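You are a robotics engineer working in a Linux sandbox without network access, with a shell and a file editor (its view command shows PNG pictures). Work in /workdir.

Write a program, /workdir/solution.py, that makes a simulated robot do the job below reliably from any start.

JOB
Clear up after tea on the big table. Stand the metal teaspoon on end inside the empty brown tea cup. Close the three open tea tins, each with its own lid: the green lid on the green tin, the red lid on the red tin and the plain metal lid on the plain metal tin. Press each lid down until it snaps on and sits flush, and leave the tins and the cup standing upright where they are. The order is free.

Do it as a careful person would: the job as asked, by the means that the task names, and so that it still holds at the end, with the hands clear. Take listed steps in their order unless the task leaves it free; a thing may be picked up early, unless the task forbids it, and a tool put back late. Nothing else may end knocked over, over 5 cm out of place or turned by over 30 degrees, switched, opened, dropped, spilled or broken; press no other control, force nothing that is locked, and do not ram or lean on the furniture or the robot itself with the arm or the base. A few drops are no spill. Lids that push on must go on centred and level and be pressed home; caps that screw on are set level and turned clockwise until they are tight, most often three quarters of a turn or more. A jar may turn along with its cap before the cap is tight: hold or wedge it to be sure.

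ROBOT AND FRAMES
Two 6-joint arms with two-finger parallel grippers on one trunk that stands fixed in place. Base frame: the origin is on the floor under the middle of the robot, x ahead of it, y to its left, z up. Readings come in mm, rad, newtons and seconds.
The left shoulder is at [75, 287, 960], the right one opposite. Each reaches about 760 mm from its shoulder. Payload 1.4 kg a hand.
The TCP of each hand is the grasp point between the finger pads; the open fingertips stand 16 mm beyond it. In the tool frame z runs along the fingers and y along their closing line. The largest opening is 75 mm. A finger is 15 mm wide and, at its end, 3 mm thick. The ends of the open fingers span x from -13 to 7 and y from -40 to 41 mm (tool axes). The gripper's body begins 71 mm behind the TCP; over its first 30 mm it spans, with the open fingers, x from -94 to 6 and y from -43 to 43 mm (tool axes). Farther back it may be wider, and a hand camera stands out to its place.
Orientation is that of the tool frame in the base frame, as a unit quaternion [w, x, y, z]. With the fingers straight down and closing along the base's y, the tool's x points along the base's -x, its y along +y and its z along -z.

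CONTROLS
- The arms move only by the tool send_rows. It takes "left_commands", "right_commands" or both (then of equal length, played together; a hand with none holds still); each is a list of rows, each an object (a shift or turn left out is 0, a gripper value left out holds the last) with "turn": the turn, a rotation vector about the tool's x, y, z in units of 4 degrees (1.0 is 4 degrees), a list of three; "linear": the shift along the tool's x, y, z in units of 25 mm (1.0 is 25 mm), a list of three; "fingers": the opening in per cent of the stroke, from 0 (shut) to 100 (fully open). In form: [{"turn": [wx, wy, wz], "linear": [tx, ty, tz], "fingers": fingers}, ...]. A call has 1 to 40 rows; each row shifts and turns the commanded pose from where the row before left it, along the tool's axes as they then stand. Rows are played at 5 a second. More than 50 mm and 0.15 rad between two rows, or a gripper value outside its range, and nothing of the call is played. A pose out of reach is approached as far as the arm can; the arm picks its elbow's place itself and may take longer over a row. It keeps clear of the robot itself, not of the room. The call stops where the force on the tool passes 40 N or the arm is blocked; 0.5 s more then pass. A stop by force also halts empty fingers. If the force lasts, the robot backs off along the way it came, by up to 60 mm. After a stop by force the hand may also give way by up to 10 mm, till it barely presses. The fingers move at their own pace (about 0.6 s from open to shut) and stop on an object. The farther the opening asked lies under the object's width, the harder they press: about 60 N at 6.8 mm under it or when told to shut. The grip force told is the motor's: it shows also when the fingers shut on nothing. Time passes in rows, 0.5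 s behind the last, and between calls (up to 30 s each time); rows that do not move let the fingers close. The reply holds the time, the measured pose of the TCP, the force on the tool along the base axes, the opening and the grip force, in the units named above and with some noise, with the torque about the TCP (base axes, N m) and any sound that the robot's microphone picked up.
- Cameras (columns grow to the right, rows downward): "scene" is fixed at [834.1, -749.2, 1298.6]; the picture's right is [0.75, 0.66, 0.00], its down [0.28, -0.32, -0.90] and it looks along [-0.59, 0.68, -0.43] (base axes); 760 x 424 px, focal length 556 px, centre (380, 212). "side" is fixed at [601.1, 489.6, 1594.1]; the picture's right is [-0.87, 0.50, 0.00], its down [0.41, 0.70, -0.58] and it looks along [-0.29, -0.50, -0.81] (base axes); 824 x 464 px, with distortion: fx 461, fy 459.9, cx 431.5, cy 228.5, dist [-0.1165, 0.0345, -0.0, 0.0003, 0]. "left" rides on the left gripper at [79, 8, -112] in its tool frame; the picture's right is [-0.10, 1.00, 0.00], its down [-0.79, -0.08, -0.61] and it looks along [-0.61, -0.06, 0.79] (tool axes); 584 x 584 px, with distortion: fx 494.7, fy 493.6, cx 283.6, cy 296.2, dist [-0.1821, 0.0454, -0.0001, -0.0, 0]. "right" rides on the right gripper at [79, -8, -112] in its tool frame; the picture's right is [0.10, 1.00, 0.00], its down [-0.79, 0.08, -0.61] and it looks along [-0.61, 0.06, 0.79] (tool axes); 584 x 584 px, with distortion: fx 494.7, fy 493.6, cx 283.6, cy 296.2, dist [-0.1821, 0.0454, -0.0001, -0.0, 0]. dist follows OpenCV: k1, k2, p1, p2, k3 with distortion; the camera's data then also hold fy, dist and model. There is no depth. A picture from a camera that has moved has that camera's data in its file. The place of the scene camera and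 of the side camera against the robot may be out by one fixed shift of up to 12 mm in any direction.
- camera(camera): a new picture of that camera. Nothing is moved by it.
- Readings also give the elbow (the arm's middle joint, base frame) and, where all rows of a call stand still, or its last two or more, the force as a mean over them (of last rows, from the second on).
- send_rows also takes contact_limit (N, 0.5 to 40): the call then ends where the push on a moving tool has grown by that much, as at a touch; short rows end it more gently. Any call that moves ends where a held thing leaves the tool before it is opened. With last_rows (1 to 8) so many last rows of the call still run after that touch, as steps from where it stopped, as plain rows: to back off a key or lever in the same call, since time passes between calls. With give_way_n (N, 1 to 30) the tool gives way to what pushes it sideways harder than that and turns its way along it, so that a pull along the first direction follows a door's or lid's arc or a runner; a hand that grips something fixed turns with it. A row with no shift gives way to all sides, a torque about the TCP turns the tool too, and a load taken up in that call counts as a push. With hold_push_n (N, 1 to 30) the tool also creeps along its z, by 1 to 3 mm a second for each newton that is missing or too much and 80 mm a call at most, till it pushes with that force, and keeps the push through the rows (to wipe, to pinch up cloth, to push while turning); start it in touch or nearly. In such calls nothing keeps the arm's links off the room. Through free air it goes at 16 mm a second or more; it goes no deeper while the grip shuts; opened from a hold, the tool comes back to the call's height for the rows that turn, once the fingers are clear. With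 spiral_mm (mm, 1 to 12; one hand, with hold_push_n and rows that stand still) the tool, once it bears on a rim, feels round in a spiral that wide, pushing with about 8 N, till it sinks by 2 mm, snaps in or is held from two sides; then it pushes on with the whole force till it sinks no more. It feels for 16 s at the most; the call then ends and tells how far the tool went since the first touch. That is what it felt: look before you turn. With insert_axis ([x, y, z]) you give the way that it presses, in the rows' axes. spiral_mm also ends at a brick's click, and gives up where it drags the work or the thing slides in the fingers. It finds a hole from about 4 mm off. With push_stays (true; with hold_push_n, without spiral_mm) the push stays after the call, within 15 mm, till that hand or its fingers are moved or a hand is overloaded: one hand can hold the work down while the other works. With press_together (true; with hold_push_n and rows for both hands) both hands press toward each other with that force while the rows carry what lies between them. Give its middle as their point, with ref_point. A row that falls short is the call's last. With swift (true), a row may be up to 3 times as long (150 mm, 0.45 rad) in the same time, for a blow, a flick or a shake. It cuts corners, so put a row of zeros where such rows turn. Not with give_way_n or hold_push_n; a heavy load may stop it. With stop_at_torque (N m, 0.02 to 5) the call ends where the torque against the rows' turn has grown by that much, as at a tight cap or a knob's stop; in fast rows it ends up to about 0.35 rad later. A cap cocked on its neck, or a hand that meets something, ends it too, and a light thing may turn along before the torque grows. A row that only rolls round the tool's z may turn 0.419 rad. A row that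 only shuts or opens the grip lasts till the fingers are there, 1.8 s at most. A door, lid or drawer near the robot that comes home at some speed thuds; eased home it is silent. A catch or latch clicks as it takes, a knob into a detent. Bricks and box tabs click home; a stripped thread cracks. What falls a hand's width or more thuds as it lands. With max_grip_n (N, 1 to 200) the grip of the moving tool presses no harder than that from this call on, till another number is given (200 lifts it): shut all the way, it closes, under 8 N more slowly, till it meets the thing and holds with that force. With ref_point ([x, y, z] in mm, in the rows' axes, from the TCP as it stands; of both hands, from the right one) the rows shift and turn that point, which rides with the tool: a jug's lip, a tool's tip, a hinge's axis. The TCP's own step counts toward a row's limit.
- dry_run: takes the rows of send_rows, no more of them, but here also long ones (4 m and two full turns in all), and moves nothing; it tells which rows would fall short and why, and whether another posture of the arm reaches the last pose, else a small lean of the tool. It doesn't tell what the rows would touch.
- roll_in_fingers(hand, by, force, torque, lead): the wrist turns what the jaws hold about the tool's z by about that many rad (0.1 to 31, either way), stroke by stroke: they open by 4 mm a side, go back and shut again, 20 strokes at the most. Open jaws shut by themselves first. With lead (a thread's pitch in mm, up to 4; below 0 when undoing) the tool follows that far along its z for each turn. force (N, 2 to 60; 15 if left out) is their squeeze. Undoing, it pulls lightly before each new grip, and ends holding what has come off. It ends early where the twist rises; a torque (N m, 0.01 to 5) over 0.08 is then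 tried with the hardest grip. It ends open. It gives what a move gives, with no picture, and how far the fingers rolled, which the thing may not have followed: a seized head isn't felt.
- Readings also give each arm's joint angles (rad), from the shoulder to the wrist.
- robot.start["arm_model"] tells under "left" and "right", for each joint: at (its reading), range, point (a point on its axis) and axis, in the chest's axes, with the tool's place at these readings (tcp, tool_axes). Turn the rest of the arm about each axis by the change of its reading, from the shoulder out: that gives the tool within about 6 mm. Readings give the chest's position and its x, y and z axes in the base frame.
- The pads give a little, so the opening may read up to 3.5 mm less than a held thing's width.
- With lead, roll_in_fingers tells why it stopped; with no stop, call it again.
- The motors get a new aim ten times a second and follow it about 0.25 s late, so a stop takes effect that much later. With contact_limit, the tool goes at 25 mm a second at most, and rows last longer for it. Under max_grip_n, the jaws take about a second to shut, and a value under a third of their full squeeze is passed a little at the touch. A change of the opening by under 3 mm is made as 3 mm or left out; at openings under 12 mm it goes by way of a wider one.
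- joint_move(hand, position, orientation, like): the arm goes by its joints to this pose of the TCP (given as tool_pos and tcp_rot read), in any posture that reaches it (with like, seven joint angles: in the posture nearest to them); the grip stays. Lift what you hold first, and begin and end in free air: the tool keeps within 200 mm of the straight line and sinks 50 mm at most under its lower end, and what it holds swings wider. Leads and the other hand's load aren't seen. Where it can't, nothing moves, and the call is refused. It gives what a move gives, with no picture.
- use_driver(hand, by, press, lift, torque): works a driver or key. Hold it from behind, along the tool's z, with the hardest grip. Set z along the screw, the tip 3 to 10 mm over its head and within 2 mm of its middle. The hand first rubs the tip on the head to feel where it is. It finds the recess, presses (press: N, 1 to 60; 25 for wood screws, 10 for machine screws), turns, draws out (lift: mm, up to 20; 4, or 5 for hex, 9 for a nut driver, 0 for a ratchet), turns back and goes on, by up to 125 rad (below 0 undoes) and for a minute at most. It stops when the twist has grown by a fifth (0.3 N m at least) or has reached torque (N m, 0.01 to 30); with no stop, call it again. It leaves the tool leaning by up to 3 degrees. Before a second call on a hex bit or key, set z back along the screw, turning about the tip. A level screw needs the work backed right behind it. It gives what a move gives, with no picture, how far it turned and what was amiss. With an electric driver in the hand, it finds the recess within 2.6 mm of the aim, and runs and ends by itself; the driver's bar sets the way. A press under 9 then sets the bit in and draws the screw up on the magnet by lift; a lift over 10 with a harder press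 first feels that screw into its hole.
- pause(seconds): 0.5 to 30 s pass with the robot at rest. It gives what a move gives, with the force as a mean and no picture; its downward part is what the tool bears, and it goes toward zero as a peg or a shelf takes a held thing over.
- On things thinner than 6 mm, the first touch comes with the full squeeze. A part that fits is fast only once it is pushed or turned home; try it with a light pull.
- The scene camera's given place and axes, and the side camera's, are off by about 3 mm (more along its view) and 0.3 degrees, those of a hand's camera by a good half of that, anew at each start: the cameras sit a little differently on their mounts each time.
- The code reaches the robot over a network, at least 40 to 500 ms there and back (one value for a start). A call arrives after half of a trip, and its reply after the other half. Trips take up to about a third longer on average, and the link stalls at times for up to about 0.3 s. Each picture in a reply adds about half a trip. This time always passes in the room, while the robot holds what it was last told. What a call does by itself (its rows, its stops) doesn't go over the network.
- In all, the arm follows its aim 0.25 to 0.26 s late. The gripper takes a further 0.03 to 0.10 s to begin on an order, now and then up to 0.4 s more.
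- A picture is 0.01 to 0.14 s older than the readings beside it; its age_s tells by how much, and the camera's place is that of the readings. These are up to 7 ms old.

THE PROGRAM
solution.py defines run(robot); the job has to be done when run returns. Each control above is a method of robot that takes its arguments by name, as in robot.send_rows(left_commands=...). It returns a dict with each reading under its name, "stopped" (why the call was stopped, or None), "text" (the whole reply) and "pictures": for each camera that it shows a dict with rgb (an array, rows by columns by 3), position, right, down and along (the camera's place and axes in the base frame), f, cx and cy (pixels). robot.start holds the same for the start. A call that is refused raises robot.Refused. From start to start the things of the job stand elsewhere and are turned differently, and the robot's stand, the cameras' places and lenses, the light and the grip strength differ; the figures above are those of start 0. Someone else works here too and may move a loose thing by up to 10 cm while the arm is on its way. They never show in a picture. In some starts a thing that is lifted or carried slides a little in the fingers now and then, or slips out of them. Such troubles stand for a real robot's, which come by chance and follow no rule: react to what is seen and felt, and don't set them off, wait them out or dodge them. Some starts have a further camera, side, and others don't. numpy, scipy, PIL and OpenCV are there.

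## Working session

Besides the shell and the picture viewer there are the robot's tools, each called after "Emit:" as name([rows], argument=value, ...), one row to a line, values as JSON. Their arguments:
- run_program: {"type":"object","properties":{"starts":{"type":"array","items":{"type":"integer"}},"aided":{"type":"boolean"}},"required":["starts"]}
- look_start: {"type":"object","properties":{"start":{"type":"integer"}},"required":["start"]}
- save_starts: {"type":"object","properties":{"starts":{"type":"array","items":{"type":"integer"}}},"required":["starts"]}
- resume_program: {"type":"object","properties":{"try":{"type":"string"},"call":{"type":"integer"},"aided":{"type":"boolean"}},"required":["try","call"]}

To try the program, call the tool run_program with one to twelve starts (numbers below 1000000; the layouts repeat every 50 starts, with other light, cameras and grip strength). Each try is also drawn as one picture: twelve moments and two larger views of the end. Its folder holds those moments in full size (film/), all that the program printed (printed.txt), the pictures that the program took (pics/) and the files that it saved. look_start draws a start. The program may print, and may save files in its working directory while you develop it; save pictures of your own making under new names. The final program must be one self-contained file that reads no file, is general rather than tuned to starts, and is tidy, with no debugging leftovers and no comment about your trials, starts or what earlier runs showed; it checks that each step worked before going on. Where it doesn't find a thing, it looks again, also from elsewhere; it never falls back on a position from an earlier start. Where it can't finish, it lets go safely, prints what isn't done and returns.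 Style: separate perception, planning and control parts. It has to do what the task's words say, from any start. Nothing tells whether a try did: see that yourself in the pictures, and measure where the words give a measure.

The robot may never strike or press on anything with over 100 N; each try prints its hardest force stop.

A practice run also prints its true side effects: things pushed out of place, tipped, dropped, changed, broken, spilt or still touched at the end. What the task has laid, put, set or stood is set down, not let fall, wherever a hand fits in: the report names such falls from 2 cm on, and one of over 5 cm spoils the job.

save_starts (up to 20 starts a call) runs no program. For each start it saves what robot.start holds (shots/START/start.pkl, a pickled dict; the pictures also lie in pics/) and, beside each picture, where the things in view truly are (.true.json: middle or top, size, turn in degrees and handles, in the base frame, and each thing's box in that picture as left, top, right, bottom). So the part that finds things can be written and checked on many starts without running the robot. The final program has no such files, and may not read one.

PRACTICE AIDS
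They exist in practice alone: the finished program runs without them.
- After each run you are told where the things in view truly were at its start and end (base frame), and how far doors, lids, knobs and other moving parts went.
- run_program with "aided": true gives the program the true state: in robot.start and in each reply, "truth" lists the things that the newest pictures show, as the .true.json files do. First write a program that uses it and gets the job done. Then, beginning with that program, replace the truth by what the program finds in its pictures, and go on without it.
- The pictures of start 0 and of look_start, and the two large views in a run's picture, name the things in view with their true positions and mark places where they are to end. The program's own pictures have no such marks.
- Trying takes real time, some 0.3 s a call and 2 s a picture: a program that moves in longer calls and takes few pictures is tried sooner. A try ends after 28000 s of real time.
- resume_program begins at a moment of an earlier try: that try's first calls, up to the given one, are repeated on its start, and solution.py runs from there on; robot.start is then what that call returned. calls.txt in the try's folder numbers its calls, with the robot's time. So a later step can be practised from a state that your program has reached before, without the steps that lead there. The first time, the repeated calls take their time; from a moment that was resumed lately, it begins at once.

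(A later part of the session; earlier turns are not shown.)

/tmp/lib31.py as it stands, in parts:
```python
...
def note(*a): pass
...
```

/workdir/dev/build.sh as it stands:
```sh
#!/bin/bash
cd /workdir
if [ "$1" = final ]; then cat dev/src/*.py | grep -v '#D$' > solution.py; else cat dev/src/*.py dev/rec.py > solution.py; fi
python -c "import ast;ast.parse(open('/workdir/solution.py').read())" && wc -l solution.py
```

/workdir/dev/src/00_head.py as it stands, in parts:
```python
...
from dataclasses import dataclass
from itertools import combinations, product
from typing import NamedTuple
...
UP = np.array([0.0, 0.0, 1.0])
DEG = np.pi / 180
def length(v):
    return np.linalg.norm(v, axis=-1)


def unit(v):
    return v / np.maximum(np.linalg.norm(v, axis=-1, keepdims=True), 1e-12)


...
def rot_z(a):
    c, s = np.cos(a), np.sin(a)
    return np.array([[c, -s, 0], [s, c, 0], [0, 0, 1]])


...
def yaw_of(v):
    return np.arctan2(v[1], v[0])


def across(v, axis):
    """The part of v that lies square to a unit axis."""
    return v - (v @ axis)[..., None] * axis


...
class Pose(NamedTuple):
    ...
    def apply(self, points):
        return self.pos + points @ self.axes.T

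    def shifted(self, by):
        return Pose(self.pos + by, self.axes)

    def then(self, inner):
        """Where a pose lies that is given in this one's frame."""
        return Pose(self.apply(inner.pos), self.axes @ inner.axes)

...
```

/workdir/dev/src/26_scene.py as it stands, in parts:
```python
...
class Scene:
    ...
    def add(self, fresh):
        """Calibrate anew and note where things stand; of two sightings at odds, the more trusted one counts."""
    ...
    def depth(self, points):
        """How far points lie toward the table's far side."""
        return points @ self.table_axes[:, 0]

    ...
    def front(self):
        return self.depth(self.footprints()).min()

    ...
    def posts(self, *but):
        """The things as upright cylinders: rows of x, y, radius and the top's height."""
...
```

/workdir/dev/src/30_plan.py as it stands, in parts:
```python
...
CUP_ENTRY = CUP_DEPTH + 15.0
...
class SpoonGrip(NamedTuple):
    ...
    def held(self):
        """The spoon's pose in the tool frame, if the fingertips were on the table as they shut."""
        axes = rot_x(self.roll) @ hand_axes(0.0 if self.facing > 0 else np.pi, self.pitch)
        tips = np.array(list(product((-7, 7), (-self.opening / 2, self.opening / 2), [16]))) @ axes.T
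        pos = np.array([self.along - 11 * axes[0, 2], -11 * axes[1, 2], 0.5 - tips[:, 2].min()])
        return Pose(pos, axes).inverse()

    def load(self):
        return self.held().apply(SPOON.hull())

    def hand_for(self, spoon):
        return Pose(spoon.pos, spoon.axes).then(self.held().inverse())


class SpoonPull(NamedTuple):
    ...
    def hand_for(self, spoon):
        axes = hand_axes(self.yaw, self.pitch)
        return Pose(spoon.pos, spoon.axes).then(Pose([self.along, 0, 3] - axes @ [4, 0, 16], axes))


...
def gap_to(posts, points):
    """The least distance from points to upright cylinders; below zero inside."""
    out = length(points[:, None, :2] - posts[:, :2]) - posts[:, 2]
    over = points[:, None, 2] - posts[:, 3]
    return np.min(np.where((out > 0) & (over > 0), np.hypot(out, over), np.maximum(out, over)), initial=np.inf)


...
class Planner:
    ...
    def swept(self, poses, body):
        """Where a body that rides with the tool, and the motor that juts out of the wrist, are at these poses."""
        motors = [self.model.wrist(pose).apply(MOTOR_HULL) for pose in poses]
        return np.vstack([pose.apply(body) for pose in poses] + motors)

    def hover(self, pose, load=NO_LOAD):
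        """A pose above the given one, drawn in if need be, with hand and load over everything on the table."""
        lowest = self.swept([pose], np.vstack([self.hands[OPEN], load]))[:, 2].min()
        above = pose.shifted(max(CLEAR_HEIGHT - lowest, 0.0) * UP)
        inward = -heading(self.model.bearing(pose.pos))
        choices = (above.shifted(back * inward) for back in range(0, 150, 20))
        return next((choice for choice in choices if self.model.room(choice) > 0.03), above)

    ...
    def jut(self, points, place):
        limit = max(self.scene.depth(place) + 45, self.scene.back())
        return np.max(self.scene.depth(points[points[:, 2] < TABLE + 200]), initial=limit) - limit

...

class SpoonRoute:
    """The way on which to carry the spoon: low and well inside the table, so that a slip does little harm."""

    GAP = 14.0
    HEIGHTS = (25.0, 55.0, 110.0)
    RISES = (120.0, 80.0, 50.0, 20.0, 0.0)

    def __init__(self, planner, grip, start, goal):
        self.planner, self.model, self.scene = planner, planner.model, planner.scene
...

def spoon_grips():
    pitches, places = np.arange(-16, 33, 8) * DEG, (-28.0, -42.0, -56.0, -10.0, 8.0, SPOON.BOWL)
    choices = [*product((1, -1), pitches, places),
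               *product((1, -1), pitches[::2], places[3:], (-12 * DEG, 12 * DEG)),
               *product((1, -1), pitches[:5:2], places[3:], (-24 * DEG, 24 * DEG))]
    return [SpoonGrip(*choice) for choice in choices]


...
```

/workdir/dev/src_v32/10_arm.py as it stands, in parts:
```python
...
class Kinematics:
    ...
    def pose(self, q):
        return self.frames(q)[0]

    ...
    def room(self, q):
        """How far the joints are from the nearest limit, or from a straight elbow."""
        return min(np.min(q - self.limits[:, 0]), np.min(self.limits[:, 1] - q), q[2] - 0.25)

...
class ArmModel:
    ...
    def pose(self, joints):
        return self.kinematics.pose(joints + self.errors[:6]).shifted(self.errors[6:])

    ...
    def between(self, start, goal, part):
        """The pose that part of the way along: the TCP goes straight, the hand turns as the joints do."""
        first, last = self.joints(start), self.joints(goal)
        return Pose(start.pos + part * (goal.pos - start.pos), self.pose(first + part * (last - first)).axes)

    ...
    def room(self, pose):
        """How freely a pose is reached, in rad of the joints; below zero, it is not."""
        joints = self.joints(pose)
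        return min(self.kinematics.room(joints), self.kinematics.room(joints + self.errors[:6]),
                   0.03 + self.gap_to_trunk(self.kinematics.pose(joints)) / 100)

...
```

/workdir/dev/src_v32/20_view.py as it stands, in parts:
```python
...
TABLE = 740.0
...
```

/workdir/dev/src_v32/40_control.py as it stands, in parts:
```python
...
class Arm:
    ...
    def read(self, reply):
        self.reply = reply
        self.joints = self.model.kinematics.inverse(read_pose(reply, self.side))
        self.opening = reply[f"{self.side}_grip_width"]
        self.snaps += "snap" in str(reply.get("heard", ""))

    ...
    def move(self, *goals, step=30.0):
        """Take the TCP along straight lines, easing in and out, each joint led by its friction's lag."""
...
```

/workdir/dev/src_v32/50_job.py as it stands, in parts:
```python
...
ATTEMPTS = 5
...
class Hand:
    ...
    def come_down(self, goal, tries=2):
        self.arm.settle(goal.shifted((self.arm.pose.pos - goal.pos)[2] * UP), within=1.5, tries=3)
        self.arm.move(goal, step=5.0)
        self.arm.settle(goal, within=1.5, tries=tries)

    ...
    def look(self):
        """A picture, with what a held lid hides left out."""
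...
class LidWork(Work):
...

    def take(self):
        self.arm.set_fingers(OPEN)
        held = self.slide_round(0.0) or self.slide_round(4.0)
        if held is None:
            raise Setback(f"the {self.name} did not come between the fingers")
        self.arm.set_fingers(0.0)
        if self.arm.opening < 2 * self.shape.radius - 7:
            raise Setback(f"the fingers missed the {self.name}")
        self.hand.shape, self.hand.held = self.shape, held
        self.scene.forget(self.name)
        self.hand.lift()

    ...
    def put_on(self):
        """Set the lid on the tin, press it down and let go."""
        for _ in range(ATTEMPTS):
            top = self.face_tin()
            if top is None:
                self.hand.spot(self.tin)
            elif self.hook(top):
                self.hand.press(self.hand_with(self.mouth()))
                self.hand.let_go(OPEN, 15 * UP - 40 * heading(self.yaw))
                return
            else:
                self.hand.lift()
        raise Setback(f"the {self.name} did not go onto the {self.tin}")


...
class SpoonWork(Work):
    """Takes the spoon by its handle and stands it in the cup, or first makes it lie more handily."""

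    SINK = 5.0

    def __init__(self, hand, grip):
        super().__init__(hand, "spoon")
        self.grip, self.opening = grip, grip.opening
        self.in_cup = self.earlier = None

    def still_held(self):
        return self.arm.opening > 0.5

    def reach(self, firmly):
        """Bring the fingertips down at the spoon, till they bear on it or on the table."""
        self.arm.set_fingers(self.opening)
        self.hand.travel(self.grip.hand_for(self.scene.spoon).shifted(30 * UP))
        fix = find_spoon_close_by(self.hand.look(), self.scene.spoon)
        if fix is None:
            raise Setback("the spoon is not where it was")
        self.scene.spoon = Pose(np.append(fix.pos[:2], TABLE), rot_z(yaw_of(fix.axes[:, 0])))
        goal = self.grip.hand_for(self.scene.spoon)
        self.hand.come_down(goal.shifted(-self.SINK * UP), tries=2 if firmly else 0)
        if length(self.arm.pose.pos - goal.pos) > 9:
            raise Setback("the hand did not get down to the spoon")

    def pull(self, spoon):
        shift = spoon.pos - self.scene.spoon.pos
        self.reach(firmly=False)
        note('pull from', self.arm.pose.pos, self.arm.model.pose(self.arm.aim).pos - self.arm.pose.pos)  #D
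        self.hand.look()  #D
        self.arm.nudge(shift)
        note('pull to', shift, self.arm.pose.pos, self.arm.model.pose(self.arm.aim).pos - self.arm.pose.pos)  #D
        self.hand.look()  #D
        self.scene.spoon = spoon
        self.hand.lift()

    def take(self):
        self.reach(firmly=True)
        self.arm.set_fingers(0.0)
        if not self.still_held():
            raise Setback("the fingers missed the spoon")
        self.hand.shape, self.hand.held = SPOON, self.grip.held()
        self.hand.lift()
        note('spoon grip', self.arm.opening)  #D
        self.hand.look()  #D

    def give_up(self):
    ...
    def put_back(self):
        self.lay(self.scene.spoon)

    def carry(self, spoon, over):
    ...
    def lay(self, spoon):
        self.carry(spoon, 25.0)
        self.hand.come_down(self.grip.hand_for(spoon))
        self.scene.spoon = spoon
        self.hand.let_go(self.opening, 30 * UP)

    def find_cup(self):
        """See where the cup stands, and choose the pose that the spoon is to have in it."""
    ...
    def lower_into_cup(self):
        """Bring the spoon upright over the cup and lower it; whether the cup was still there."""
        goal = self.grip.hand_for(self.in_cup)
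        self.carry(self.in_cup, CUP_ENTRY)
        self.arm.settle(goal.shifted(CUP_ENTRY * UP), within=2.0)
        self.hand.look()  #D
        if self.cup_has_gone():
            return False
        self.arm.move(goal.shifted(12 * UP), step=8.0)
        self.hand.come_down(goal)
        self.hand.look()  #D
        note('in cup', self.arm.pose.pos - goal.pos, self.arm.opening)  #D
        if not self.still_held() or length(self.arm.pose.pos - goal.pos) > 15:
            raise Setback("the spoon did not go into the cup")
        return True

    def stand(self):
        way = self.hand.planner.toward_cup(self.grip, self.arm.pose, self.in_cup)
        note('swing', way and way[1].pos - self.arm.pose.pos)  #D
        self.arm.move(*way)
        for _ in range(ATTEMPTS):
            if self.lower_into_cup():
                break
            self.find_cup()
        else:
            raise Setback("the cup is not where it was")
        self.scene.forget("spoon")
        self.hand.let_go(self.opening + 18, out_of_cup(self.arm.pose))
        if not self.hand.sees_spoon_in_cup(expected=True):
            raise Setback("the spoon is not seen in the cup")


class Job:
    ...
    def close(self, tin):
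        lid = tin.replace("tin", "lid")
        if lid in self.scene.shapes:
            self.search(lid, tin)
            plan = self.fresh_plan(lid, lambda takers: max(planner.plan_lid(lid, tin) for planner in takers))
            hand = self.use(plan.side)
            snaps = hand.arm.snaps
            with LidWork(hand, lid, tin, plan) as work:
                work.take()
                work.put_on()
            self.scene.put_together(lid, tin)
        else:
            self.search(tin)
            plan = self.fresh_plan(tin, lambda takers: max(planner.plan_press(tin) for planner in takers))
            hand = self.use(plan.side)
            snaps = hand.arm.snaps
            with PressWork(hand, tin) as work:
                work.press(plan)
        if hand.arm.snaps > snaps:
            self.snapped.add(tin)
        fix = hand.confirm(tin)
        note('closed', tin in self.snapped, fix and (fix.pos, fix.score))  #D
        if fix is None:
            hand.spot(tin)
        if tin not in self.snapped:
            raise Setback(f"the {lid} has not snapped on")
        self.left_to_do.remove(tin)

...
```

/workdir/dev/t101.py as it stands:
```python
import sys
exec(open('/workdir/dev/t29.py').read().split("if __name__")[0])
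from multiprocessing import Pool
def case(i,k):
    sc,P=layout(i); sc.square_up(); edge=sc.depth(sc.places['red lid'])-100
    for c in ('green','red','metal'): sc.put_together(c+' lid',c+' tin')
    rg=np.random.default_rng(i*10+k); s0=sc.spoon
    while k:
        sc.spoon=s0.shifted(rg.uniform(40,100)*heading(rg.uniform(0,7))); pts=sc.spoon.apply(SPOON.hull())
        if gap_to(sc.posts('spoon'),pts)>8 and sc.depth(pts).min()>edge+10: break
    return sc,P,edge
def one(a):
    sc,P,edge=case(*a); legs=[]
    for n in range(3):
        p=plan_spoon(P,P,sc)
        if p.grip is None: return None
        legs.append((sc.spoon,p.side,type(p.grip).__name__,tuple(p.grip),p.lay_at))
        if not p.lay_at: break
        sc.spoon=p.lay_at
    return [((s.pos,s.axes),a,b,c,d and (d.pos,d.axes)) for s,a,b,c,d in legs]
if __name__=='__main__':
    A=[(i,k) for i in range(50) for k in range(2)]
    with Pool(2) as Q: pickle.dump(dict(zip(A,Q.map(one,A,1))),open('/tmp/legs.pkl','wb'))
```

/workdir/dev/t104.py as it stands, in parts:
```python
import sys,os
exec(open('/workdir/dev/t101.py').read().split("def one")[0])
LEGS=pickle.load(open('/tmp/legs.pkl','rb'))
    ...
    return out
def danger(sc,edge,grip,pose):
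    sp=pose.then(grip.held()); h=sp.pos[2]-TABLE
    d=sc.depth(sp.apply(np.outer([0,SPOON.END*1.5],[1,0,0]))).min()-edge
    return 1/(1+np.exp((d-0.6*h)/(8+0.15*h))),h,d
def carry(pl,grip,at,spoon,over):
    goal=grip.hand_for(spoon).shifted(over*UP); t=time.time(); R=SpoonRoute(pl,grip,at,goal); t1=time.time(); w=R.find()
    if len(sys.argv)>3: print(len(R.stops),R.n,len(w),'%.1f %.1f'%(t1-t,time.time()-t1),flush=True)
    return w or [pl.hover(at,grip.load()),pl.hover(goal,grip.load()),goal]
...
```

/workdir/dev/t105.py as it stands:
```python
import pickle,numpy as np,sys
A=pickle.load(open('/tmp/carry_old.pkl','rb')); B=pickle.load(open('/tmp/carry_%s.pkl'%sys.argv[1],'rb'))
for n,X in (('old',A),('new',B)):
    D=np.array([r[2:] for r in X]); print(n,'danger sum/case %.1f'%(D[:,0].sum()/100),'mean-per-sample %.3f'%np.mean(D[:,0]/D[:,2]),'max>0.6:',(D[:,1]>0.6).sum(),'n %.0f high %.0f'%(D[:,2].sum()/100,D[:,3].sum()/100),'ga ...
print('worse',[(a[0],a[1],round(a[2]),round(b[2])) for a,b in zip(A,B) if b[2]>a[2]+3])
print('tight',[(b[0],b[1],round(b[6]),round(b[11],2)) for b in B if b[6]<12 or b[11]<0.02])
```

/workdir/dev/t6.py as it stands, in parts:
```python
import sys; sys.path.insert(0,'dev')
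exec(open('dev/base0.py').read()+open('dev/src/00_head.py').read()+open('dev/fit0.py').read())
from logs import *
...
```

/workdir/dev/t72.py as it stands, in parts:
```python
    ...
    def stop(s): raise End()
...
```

```bash
cd /workdir && python - <<'E'
for f in ('dev/t102.py','dev/t104.py'):
    s=open(f).read()
    a=s.index("def danger"); b=s.index("def carry")
    s=s[:a]+'''from scipy.stats import norm
def danger(sc,edge,grip,pose):
    sp=pose.then(grip.held()); h=sp.pos[2]-TABLE; d=sc.depth(sp.pos)-edge-15
    c=sc.depth(unit(across(sp.axes[:,0],UP))); mu=0.4*h*c; sd=np.hypot((0.27*h+8)*c,(0.2*h+6)*np.sqrt(max(1-c*c,0)))
    return norm.sf((d-mu)/sd),h,d
'''+s[b:]
    if 't102' in f:
        s=s.replace("exec(open('/workdir/dev/t101.py').read().split(\"def one\")[0])","lib=open('/workdir/dev/lib.py').read().replace('/workdir/dev/src/','/workdir/dev/src_v32/'); exec(lib); exec(open('/workdir/dev/t29.py').read().split('if __name__')[0].split('\\n',1)[1]); exec('from multiprocessing import Pool\\ndef case'+open('/workdir/dev/t101.py').read().split('def one')[0].split('def case')[1])")
    open(f,'w').write(s)
s=open('dev/t105.py').read().replace("'max>0.6:',(D[:,1]>0.6).sum()","'mean max %.3f'%D[:,1].mean(),'max>0.1:',(D[:,1]>0.1).sum()").replace("%.1f'%(D[:,0].sum()/100)","%.2f'%(D[:,0].sum()/100)").replace("a[2]+3","a[2]+1")
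open('dev/t105.py','w').write(s)
E
export OMP_NUM_THREADS=1 OPENBLAS_NUM_THREADS=1; python dev/t102.py old 6; timeout 500 python dev/t104.py new 12; python dev/t105.py new
```

```text
lay 58 sum 0.6 max 0.02 n 39 high 11 gap min -7 t 0.0/0.0 room -0.060
cup 57 sum 0.0 max 0.01 n 68 high 31 gap min 14 t 0.3/0.6 room 0.025
STAY 43 sum 2.2 max 0.08 n 65 high 61 gap min 12 t 0.5/1.1 room -0.204
(48, 1) STAY sum 26.4 max 0.55 n 75 high 71 gap 44 t 0.6 edge 96 yaw 17 pitch 32
(19, 0) lay sum 21.8 max 0.51 n 86 high 76 gap 41 t 0.0 edge 82 yaw 91 pitch -16
(37, 0) STAY sum 11.4 max 0.33 n 88 high 84 gap 27 t 1.0 edge 64 yaw 50 pitch 24
(49, 0) STAY sum 10.3 max 0.46 n 53 high 49 gap 22 t 0.3 edge 94 yaw -89 pitch 24
(34, 1) STAY sum 7.1 max 0.35 n 53 high 49 gap 25 t 0.3 edge 98 yaw -90 pitch 32
(22, 0) lay sum 6.2 max 0.25 n 76 high 65 gap 31 t 0.0 edge 83 yaw 119 pitch -16
lay 58 sum 0.3 max 0.01 n 33 high 2 gap min 10 t 1.2/19.3 room 0.031
cup 100 sum 0.1 max 0.01 n 58 high 26 gap min 13 t 4.3/23.0 room -0.115
(22, 0) lay sum 19.7 max 0.59 n 89 high 80 gap 55 t 19.3 edge 83 yaw 119 pitch -16
(34, 0) cup sum 3.4 max 0.25 n 54 high 23 gap 21 t 5.5 edge 90 yaw -90 pitch 32
(34, 1) cup sum 3.2 max 0.19 n 75 high 26 gap 22 t 4.3 edge 98 yaw -90 pitch 32
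(49, 0) cup sum 2.8 max 0.25 n 53 high 21 gap 23 t 5.4 edge 94 yaw -89 pitch 24
(35, 1) cup sum 0.3 max 0.01 n 44 high 35 gap 25 t 3.2 edge 75 yaw 23 pitch 24
(36, 0) cup sum 0.3 max 0.02 n 40 high 30 gap 52 t 2.2 edge 103 yaw 60 pitch 24
(47, 0) cup sum 0.3 max 0.01 n 44 high 38 gap 18 t 1.3 edge 79 yaw -90 pitch 24
(3, 1) cup sum 0.2 max 0.02 n 88 high 22 gap 15 t 6.6 edge 103 yaw -90 pitch 8
(35, 0) cup sum 0.2 max 0.01 n 46 high 35 gap 22 t 2.4 edge 78 yaw 23 pitch 24
(36, 1) cup sum 0.2 max 0.02 n 47 high 33 gap 32 t 2.5 edge 106 yaw 60 pitch 24
(47, 1) cup sum 0.2 max 0.01 n 34 high 30 gap 31 t 1.5 edge 95 yaw -90 pitch 24
(41, 1) cup sum 0.2 max 0.01 n 43 high 33 gap 16 t 1.5 edge 106 yaw 60 pitch 8
old danger sum/case 1.34 mean-per-sample 0.012 mean max 0.031 max>0.1: 13 n 89 high 51 gap pct [-7. 14. 17. 23.] t [0.3 0.5 1.1]
new danger sum/case 0.32 mean-per-sample 0.003 mean max 0.009 max>0.1: 4 n 78 high 27 gap pct [10. 14. 16. 22.] t [ 1.7  7.7 23. ]
worse [((22, 0), 'lay', 6, 20), ((34, 0), 'cup', 2, 3)]
tight [((22, 1), 'lay', 12, np.float64(0.46)), ((42, 1), 'lay', 10, np.float64(0.63)), ((48, 1), 'cup', 17, np.float64(-0.11))]
```

```bash
cd /workdir && python - <<'E'
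p='dev/src/30_plan.py'; s=open(p).read()
a=s.index("class SpoonRoute:"); b=s.index("def spoon_grips():")
new='''def cheapest_way(guesses, price, patience=4000):
    """A* search from the first stop to the last; a leg's guessed cost gives way to its price once it matters."""
    last = len(guesses) - 1
    to_go = 1.3 * dijkstra(guesses, indices=last)
    queue, reached = [(0.0, True, (0,))], {}
    while queue and patience:
        total, priced, way = heappop(queue)
        here = way[-1]
        if here in reached:
            continue
        if not priced:
            patience -= 1
            total = reached[way[-2]] + price(*way[-2:]) + to_go[here]
            if np.isfinite(total):
                heappush(queue, (total, True, way))
        elif here == last:
            return way
        else:
            reached[here] = total - to_go[here] if here else 0.0
            totals = reached[here] + guesses[here] + to_go
            for there in np.flatnonzero(np.isfinite(totals)):
                heappush(queue, (totals[there], False, (*way, there)))
    return ()


class SpoonRoute:
    """The way on which to carry the spoon: low and well inside the table, so that a slip does little harm."""

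    GAP = 14.0
    HEIGHTS = (25.0, 55.0, 110.0, 175.0)
    RISES = (20.0, 50.0, 80.0, 120.0, 160.0)

    def __init__(self, planner, grip, start, goal):
        self.planner, self.model, self.scene = planner, planner.model, planner.scene
        self.held, self.body = grip.held(), np.vstack([planner.hands[grip.opening], grip.load()])
        self.posts, self.front = self.scene.posts("spoon"), self.scene.front()
        ends = np.array([end.then(self.held).pos for end in (start, goal)])
        self.farthest = max(ends, key=self.scene.depth)
        over_ends = [end.shifted(rise * UP) for end, rise in product((start, goal), self.RISES)]
        self.stops = [start, *filter(self.is_clear, [*over_ends, *map(grip.hand_for, self.lattice(ends))]), goal]

    def lattice(self, ends):
        """Level poses of the spoon in the space round the two ends of the way."""
        axes = self.scene.table_axes
        low, high = np.sort(ends @ axes, axis=0)
        deep, wide = np.arange(low[0] - 50, high[0] + 51, 25), np.arange(low[1] - 50, high[1] + 51, 50)
        for x, y, height, yaw in product(deep, wide, self.HEIGHTS, np.arange(0, 360, 30) * DEG):
            yield Pose(axes @ [x, y, TABLE + height], axes @ rot_z(yaw))

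    def is_clear(self, hand):
        if self.model.room(hand) < 0.03:
            return False
        points = self.planner.swept([hand], self.body)
        gap = min(gap_to(self.posts, points), points[:, 2].min() - TABLE)
        return gap > self.GAP and self.planner.jut(points, self.farthest) < 20

    def hazard(self, hand):
        """How ill a slip would end. The higher its fall, the farther a spoon skids, most toward its handle's end."""
        spoon = hand.then(self.held)
        fall = spoon.pos[2] - TABLE
        lands = self.scene.depth(spoon.apply(np.outer([0, -35 - 0.5 * fall], [1, 0, 0]))).min() - 0.4 * fall
        return 1 + fall / 40 + (max(self.front - lands, 0.0) / 20) ** 2

    def find(self):
        """The hand's poses after the start, up to the goal; empty if no clear way is found."""
        def price(a, b):
            """Straight up from the start and straight down to the goal, the way is known to be free."""
            known = (a == 0 or b == len(places) - 1) and np.allclose(places[a, :2], places[b, :2])
            parts, hazards = np.linspace(0, 1, 2 + int(1.5 * rows[a, b]))[1:-1], []
            for part in sorted(parts, key=lambda part: abs(part - 0.5)):
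                hand = self.model.between(self.stops[a], self.stops[b], part)
                if not (known or self.is_clear(hand)):
                    return np.inf
                hazards.append(self.hazard(hand))
            return rows[a, b] * np.mean(hazards)

        places = np.array([stop.pos for stop in self.stops])
        joints = np.array([self.model.joints(stop) for stop in self.stops])
        at_stops = np.array([self.hazard(stop) for stop in self.stops])
        rows = np.maximum(cdist(places, places) / 30, cdist(joints, joints, "chebyshev") / 0.09) + 2
        guesses = np.where(rows < 26, rows * (at_stops + at_stops[:, None]) / 2, np.inf)
        return [self.stops[stop] for stop in cheapest_way(guesses, price)[1:]]


'''
s=s[:a]+new+s[b:]
open(p,'w').write(s)
p='dev/src/00_head.py'; s=open(p).read()
s=s.replace("from itertools","from heapq import heappop, heappush\nfrom itertools")
open(p,'w').write(s)
s=open('dev/t104.py').read().replace("R.n,","").replace("    if len(sys.argv)>3:","    if not w or time.time()-t>12:")
open('dev/t104.py','w').write(s)
E
export OMP_NUM_THREADS=1 OPENBLAS_NUM_THREADS=1; time timeout 560 python dev/t104.py new 8; python dev/t105.py new
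```

```text
lay 58 sum 0.0 max 0.00 n 33 high 1 gap min 10 t 0.5/4.0 room 0.031
cup 100 sum 0.1 max 0.01 n 59 high 26 gap min 14 t 2.2/7.1 room 0.034
(34, 1) cup sum 3.2 max 0.19 n 75 high 26 gap 22 t 3.8 edge 98 yaw -90 pitch 32
(49, 0) cup sum 2.8 max 0.25 n 56 high 21 gap 27 t 4.5 edge 94 yaw -89 pitch 24
(34, 0) cup sum 1.4 max 0.13 n 80 high 34 gap 17 t 4.4 edge 90 yaw -90 pitch 32
(22, 0) lay sum 0.4 max 0.03 n 70 high 0 gap 16 t 4.0 edge 83 yaw 119 pitch -16
(36, 0) cup sum 0.3 max 0.02 n 40 high 30 gap 52 t 1.5 edge 103 yaw 60 pitch 24
(49, 1) cup sum 0.3 max 0.02 n 30 high 22 gap 22 t 0.9 edge 111 yaw -60 pitch 32
(8, 0) lay sum 0.2 max 0.01 n 59 high 0 gap 19 t 1.1 edge 76 yaw 84 pitch -16
(3, 1) cup sum 0.2 max 0.02 n 88 high 22 gap 15 t 2.8 edge 103 yaw -90 pitch 8
old danger sum/case 1.34 mean-per-sample 0.012 mean max 0.031 max>0.1: 13 n 89 high 51 gap pct [-7. 14. 17. 23.] t [0.3 0.5 1.1]
new danger sum/case 0.10 mean-per-sample 0.001 mean max 0.005 max>0.1: 3 n 78 high 26 gap pct [10. 14. 17. 21.] t [1.2 3.5 7.1]
worse []
tight [((22, 1), 'lay', 12, np.float64(0.46)), ((42, 1), 'lay', 10, np.float64(0.7))]
real	2m11.992s
user	3m51.461s
sys	0m1.557s
```

```bash
cd /workdir && python - <<'E'
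p='dev/src/30_plan.py'; s=open(p).read()
a=s.index("def cheapest_way("); b=s.index("def spoon_grips():")
new='''def cheapest_way(guesses, price, patience=4000):
    """A* search from the first stop to the last. A leg's cost is guessed at first, and priced once it matters."""
    last = len(guesses) - 1
    to_go = 1.3 * dijkstra(guesses, indices=last)
    queue, spent = [(0.0, 0.0, (0,))], {}
    while queue and patience:
        _, cost, way = heappop(queue)
        here = way[-1]
        if here in spent:
            continue
        if cost < 0:
            patience -= 1
            cost = spent[way[-2]] + price(*way[-2:])
            if np.isfinite(cost):
                heappush(queue, (cost + to_go[here], cost, way))
        elif here == last:
            return way
        else:
            spent[here] = cost
            totals = cost + guesses[here] + to_go
            for there in np.flatnonzero(np.isfinite(totals)):
                heappush(queue, (totals[there], UNPRICED, (*way, there)))
    return ()


class SpoonRoute:
    """The way on which to carry the spoon: low and well inside the table, so that a slip does little harm."""

    HEIGHTS = (25.0, 55.0, 110.0, 175.0)
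    RISES = (20.0, 50.0, 80.0, 120.0, 160.0)

    def __init__(self, planner, grip, start, goal):
        self.planner, self.model, self.scene = planner, planner.model, planner.scene
        self.grip, self.start, self.goal = grip, start, goal
        self.held, self.body = grip.held(), np.vstack([planner.hands[grip.opening], grip.load()])
        self.ends = np.array([end.then(self.held).pos for end in (start, goal)])
        self.posts, self.front = self.scene.posts("spoon"), self.scene.front()

    def waypoints(self):
        """Poses over the two ends of the way, and poses round about them with the spoon level."""
        for end, rise in product((self.start, self.goal), self.RISES):
            yield end.shifted(rise * UP)
        axes = self.scene.table_axes
        low, high = np.sort(self.ends @ axes, axis=0)
        deep, wide = np.arange(low[0] - 50, high[0] + 51, 25), np.arange(low[1] - 50, high[1] + 51, 50)
        for x, y, height, yaw in product(deep, wide, self.HEIGHTS, np.arange(0, 360, 30) * DEG):
            yield self.grip.hand_for(Pose(axes @ [x, y, TABLE + height], axes @ rot_z(yaw)))

    def crowding(self, hand):
        """How near the hand is to things; infinite if it is too near, or out of reach."""
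        if self.model.room(hand) < 0.03:
            return np.inf
        points = self.planner.swept([hand], self.body)
        gap, jut = gap_to(self.posts, points), self.planner.jut(points, max(self.ends, key=self.scene.depth))
        if min(gap, points[:, 2].min() - TABLE) < 14 or jut > 20:
            return np.inf
        return (max(26 - gap, 0.0) / 6) ** 2

    def hazard(self, hand):
        """How ill a slip would end. The higher its fall, the farther a spoon skids, most toward its handle's end."""
        spoon = hand.then(self.held)
        fall = spoon.pos[2] - TABLE
        lands = self.scene.depth(spoon.apply(np.outer([0, -35 - 0.5 * fall], [1, 0, 0]))).min() - 0.4 * fall
        return 1 + fall / 40 + (max(self.front - lands, 0.0) / 20) ** 2

    def cost_along(self, first, second, count):
        """The mean cost on a leg. Straight up from the start and down to the goal, the way is known to be free."""
        free = (first is self.start or second is self.goal) and length((second.pos - first.pos)[:2]) < 0.01
        total = 0.0
        for part in sorted((np.arange(count) + 0.5) / count, key=lambda part: abs(part - 0.5)):
            hand = self.model.between(first, second, part)
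            total += self.hazard(hand) + (0.0 if free else self.crowding(hand))
            if np.isinf(total):
                break
        return total / count

    def find(self):
        """The hand's poses after the start, up to the goal; over the top of everything if no better way is found."""
        clear = [(hand, cost) for hand in self.waypoints() if np.isfinite(cost := self.crowding(hand))]
        stops, crowding = zip((self.start, 0.0), *clear, (self.goal, 0.0))
        costs = np.add([self.hazard(stop) for stop in stops], crowding)
        places, joints = [stop.pos for stop in stops], [self.model.joints(stop) for stop in stops]
        rows = np.maximum(cdist(places, places) / 30, cdist(joints, joints, "chebyshev") / 0.09) + 2
        way = cheapest_way(np.where(rows < 26, rows * (costs + costs[:, None]) / 2, np.inf),
                           lambda a, b: rows[a, b] * self.cost_along(stops[a], stops[b], int(1.5 * rows[a, b])))
        note('route', len(stops), [(stops[i].then(self.held).pos.round(), round(yaw_of(stops[i].then(self.held).axes[:, 0]) / DEG)) for i in way])  #D
        if not way:
            return [self.planner.hover(end, self.grip.load()) for end in (self.start, self.goal)] + [self.goal]
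        return [stops[index] for index in way[1:]]


'''
new=new.replace("if cost < 0:","if cost == unpriced:").replace("UNPRICED","unpriced").replace("    last = len(guesses) - 1\n","    last, unpriced = len(guesses) - 1, -1.0\n")
s=s[:a]+new+s[b:]
open(p,'w').write(s)

p='dev/src/50_job.py'; s=open(p).read()
def rep(a,b):
    global s
    assert s.count(a)==1,a
    s=s.replace(a,b)
rep('''    SINK = 5.0
''','''    SINK = 5.0
    HOVER = 25.0
''')
rep('''    def reach(self, firmly):
        """Bring the fingertips down at the spoon, till they bear on it or on the table."""
''','''    def face(self):
        """Bring the fingers over the spoon, and see exactly how it lies."""
''')
rep('''rot_z(yaw_of(fix.axes[:, 0])))
        goal = self.grip.hand_for(self.scene.spoon)
''','''rot_z(yaw_of(fix.axes[:, 0])))

    def reach(self, firmly):
        """Bring the fingertips down, till they bear on the spoon or on the table."""
        goal = self.grip.hand_for(self.scene.spoon)
''')
rep('''        self.reach(firmly=False)
''','''        self.face()
        self.reach(firmly=False)
''')
rep('''    def take(self):
        self.reach(firmly=True)
''','''    def route(self, start, spoon, over):
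        return SpoonRoute(self.hand.planner, self.grip, start, self.grip.hand_for(spoon).shifted(over * UP)).find()

    def take_to(self, spoon, over):
        """Take the spoon and bring it that far over a pose."""
        self.face()
        way = self.route(self.grip.hand_for(self.scene.spoon).shifted(self.HOVER * UP), spoon, over)
        self.reach(firmly=True)
''')
rep('''        note('spoon grip', self.arm.opening)  #D
        self.hand.look()  #D
''','''        note('spoon grip', self.arm.opening)  #D
        self.arm.move(*way)
''')
a=s.index("        self.lay(self.scene.spoon)\n"); b=s.index("        self.hand.come_down(self.grip.hand_for(spoon))")
s=s[:a]+'''        self.arm.move(*self.route(self.arm.pose, self.scene.spoon, self.HOVER))
        self.lay(self.scene.spoon)

    def lay(self, spoon):
'''+s[b:]
rep('''        """Bring the spoon upright over the cup and lower it; whether the cup was still there."""
        goal = self.grip.hand_for(self.in_cup)
        self.carry(self.in_cup, CUP_ENTRY)
''','''        """Lower the spoon from over the cup; whether the cup was still there."""
        goal = self.grip.hand_for(self.in_cup)
''')
a=s.index("        way = self.hand.planner.toward_cup"); b=s.index("        for _ in range(ATTEMPTS):\n            if self.lower_into_cup")
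s=s[:a]+"        self.find_cup()\n        self.take_to(self.in_cup, CUP_ENTRY)\n"+s[b:]
rep('''                break
            self.find_cup()
''','''                break
            self.find_cup()
            self.arm.move(*self.route(self.arm.pose, self.in_cup, CUP_ENTRY))
''')
rep('''                work.take()
                work.lay(plan.lay_at)
            else:
                work.find_cup()
                work.take()
''','''                work.take_to(plan.lay_at, work.HOVER)
                work.lay(plan.lay_at)
            else:
''')
open(p,'w').write(s)
s=open('dev/t104.py').read().replace("len(R.stops),","").replace("if not w or time","if time")
open('dev/t104.py','w').write(s)
E
sed -n '/^class SpoonWork/,/^class Job/p' dev/src/50_job.py | grep -v '#D$'; python --version
export OMP_NUM_THREADS=1 OPENBLAS_NUM_THREADS=1; time timeout 560 python dev/t104.py new 5; python dev/t105.py new
```

```text
class SpoonWork(Work):
    """Takes the spoon by its handle and stands it in the cup, or first makes it lie more handily."""

    SINK = 5.0
    HOVER = 25.0

    def __init__(self, hand, grip):
        super().__init__(hand, "spoon")
        self.grip, self.opening = grip, grip.opening
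        self.in_cup = self.earlier = None

    def still_held(self):
        return self.arm.opening > 0.5

    def face(self):
        """Bring the fingers over the spoon, and see exactly how it lies."""
        self.arm.set_fingers(self.opening)
        self.hand.travel(self.grip.hand_for(self.scene.spoon).shifted(30 * UP))
        fix = find_spoon_close_by(self.hand.look(), self.scene.spoon)
        if fix is None:
            raise Setback("the spoon is not where it was")
        self.scene.spoon = Pose(np.append(fix.pos[:2], TABLE), rot_z(yaw_of(fix.axes[:, 0])))

    def reach(self, firmly):
        """Bring the fingertips down, till they bear on the spoon or on the table."""
        goal = self.grip.hand_for(self.scene.spoon)
        self.hand.come_down(goal.shifted(-self.SINK * UP), tries=2 if firmly else 0)
        if length(self.arm.pose.pos - goal.pos) > 9:
            raise Setback("the hand did not get down to the spoon")

    def pull(self, spoon):
        shift = spoon.pos - self.scene.spoon.pos
        self.face()
        self.reach(firmly=False)
        self.arm.nudge(shift)
        self.scene.spoon = spoon
        self.hand.lift()

    def route(self, start, spoon, over):
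        return SpoonRoute(self.hand.planner, self.grip, start, self.grip.hand_for(spoon).shifted(over * UP)).find()

    def take_to(self, spoon, over):
        """Take the spoon and bring it that far over a pose."""
        self.face()
        way = self.route(self.grip.hand_for(self.scene.spoon).shifted(self.HOVER * UP), spoon, over)
        self.reach(firmly=True)
        self.arm.set_fingers(0.0)
        if not self.still_held():
            raise Setback("the fingers missed the spoon")
        self.hand.shape, self.hand.held = SPOON, self.grip.held()
        self.hand.lift()
        self.arm.move(*way)

    def give_up(self):
        self.hand.planner.failed_grips.append(self.grip)
        super().give_up()

    def put_back(self):
        self.arm.move(*self.route(self.arm.pose, self.scene.spoon, self.HOVER))
        self.lay(self.scene.spoon)

    def lay(self, spoon):
        self.hand.come_down(self.grip.hand_for(spoon))
        self.scene.spoon = spoon
        self.hand.let_go(self.opening, 30 * UP)

    def find_cup(self):
        """See where the cup stands, and choose the pose that the spoon is to have in it."""
        self.hand.spot("cup")
        self.earlier = self.arm.look_from_afar()
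        merit, yaw, lean = self.hand.planner.into_cup(self.grip)
        if merit < POOR:
            raise Setback("the cup cannot be reached with the spoon")
        self.in_cup = spoon_in_cup(self.scene.places["cup"], yaw, lean)

    def cup_has_gone(self):
        return cup_has_gone(self.earlier, self.arm.look_from_afar(), self.scene.places["cup"])

    def lower_into_cup(self):
        """Lower the spoon from over the cup; whether the cup was still there."""
        goal = self.grip.hand_for(self.in_cup)
        self.arm.settle(goal.shifted(CUP_ENTRY * UP), within=2.0)
        if self.cup_has_gone():
            return False
        self.arm.move(goal.shifted(12 * UP), step=8.0)
        self.hand.come_down(goal)
        if not self.still_held() or length(self.arm.pose.pos - goal.pos) > 15:
            raise Setback("the spoon did not go into the cup")
        return True

    def stand(self):
        self.find_cup()
        self.take_to(self.in_cup, CUP_ENTRY)
        for _ in range(ATTEMPTS):
            if self.lower_into_cup():
                break
            self.find_cup()
            self.arm.move(*self.route(self.arm.pose, self.in_cup, CUP_ENTRY))
        else:
            raise Setback("the cup is not where it was")
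        self.scene.forget("spoon")
        self.hand.let_go(self.opening + 18, out_of_cup(self.arm.pose))
        if not self.hand.sees_spoon_in_cup(expected=True):
            raise Setback("the spoon is not seen in the cup")


class Job:
Python 3.13.15
lay 58 sum 0.0 max 0.00 n 33 high 1 gap min 10 t 0.5/4.1 room 0.031
cup 100 sum 0.1 max 0.01 n 59 high 26 gap min 15 t 2.1/6.7 room 0.033
(34, 1) cup sum 3.2 max 0.19 n 75 high 26 gap 22 t 4.1 edge 98 yaw -90 pitch 32
(49, 0) cup sum 2.8 max 0.25 n 56 high 21 gap 27 t 5.1 edge 94 yaw -89 pitch 24
(34, 0) cup sum 1.4 max 0.13 n 80 high 34 gap 20 t 4.7 edge 90 yaw -90 pitch 32
(22, 0) lay sum 0.4 max 0.03 n 70 high 0 gap 16 t 4.1 edge 83 yaw 119 pitch -16
(49, 1) cup sum 0.3 max 0.02 n 30 high 22 gap 22 t 0.9 edge 111 yaw -60 pitch 32
old danger sum/case 1.34 mean-per-sample 0.012 mean max 0.031 max>0.1: 13 n 89 high 51 gap pct [-7. 14. 17. 23.] t [0.3 0.5 1.1]
new danger sum/case 0.10 mean-per-sample 0.001 mean max 0.005 max>0.1: 3 n 78 high 27 gap pct [10. 16. 21. 26.] t [1.3 3.4 6.7]
worse []
tight [((22, 1), 'lay', 12, np.float64(0.46)), ((42, 1), 'lay', 10, np.float64(0.67))]
real	2m11.199s
user	4m7.869s
sys	0m1.418s
```

```bash
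cd /workdir && bash dev/build.sh
```

```text
1985 solution.py
```

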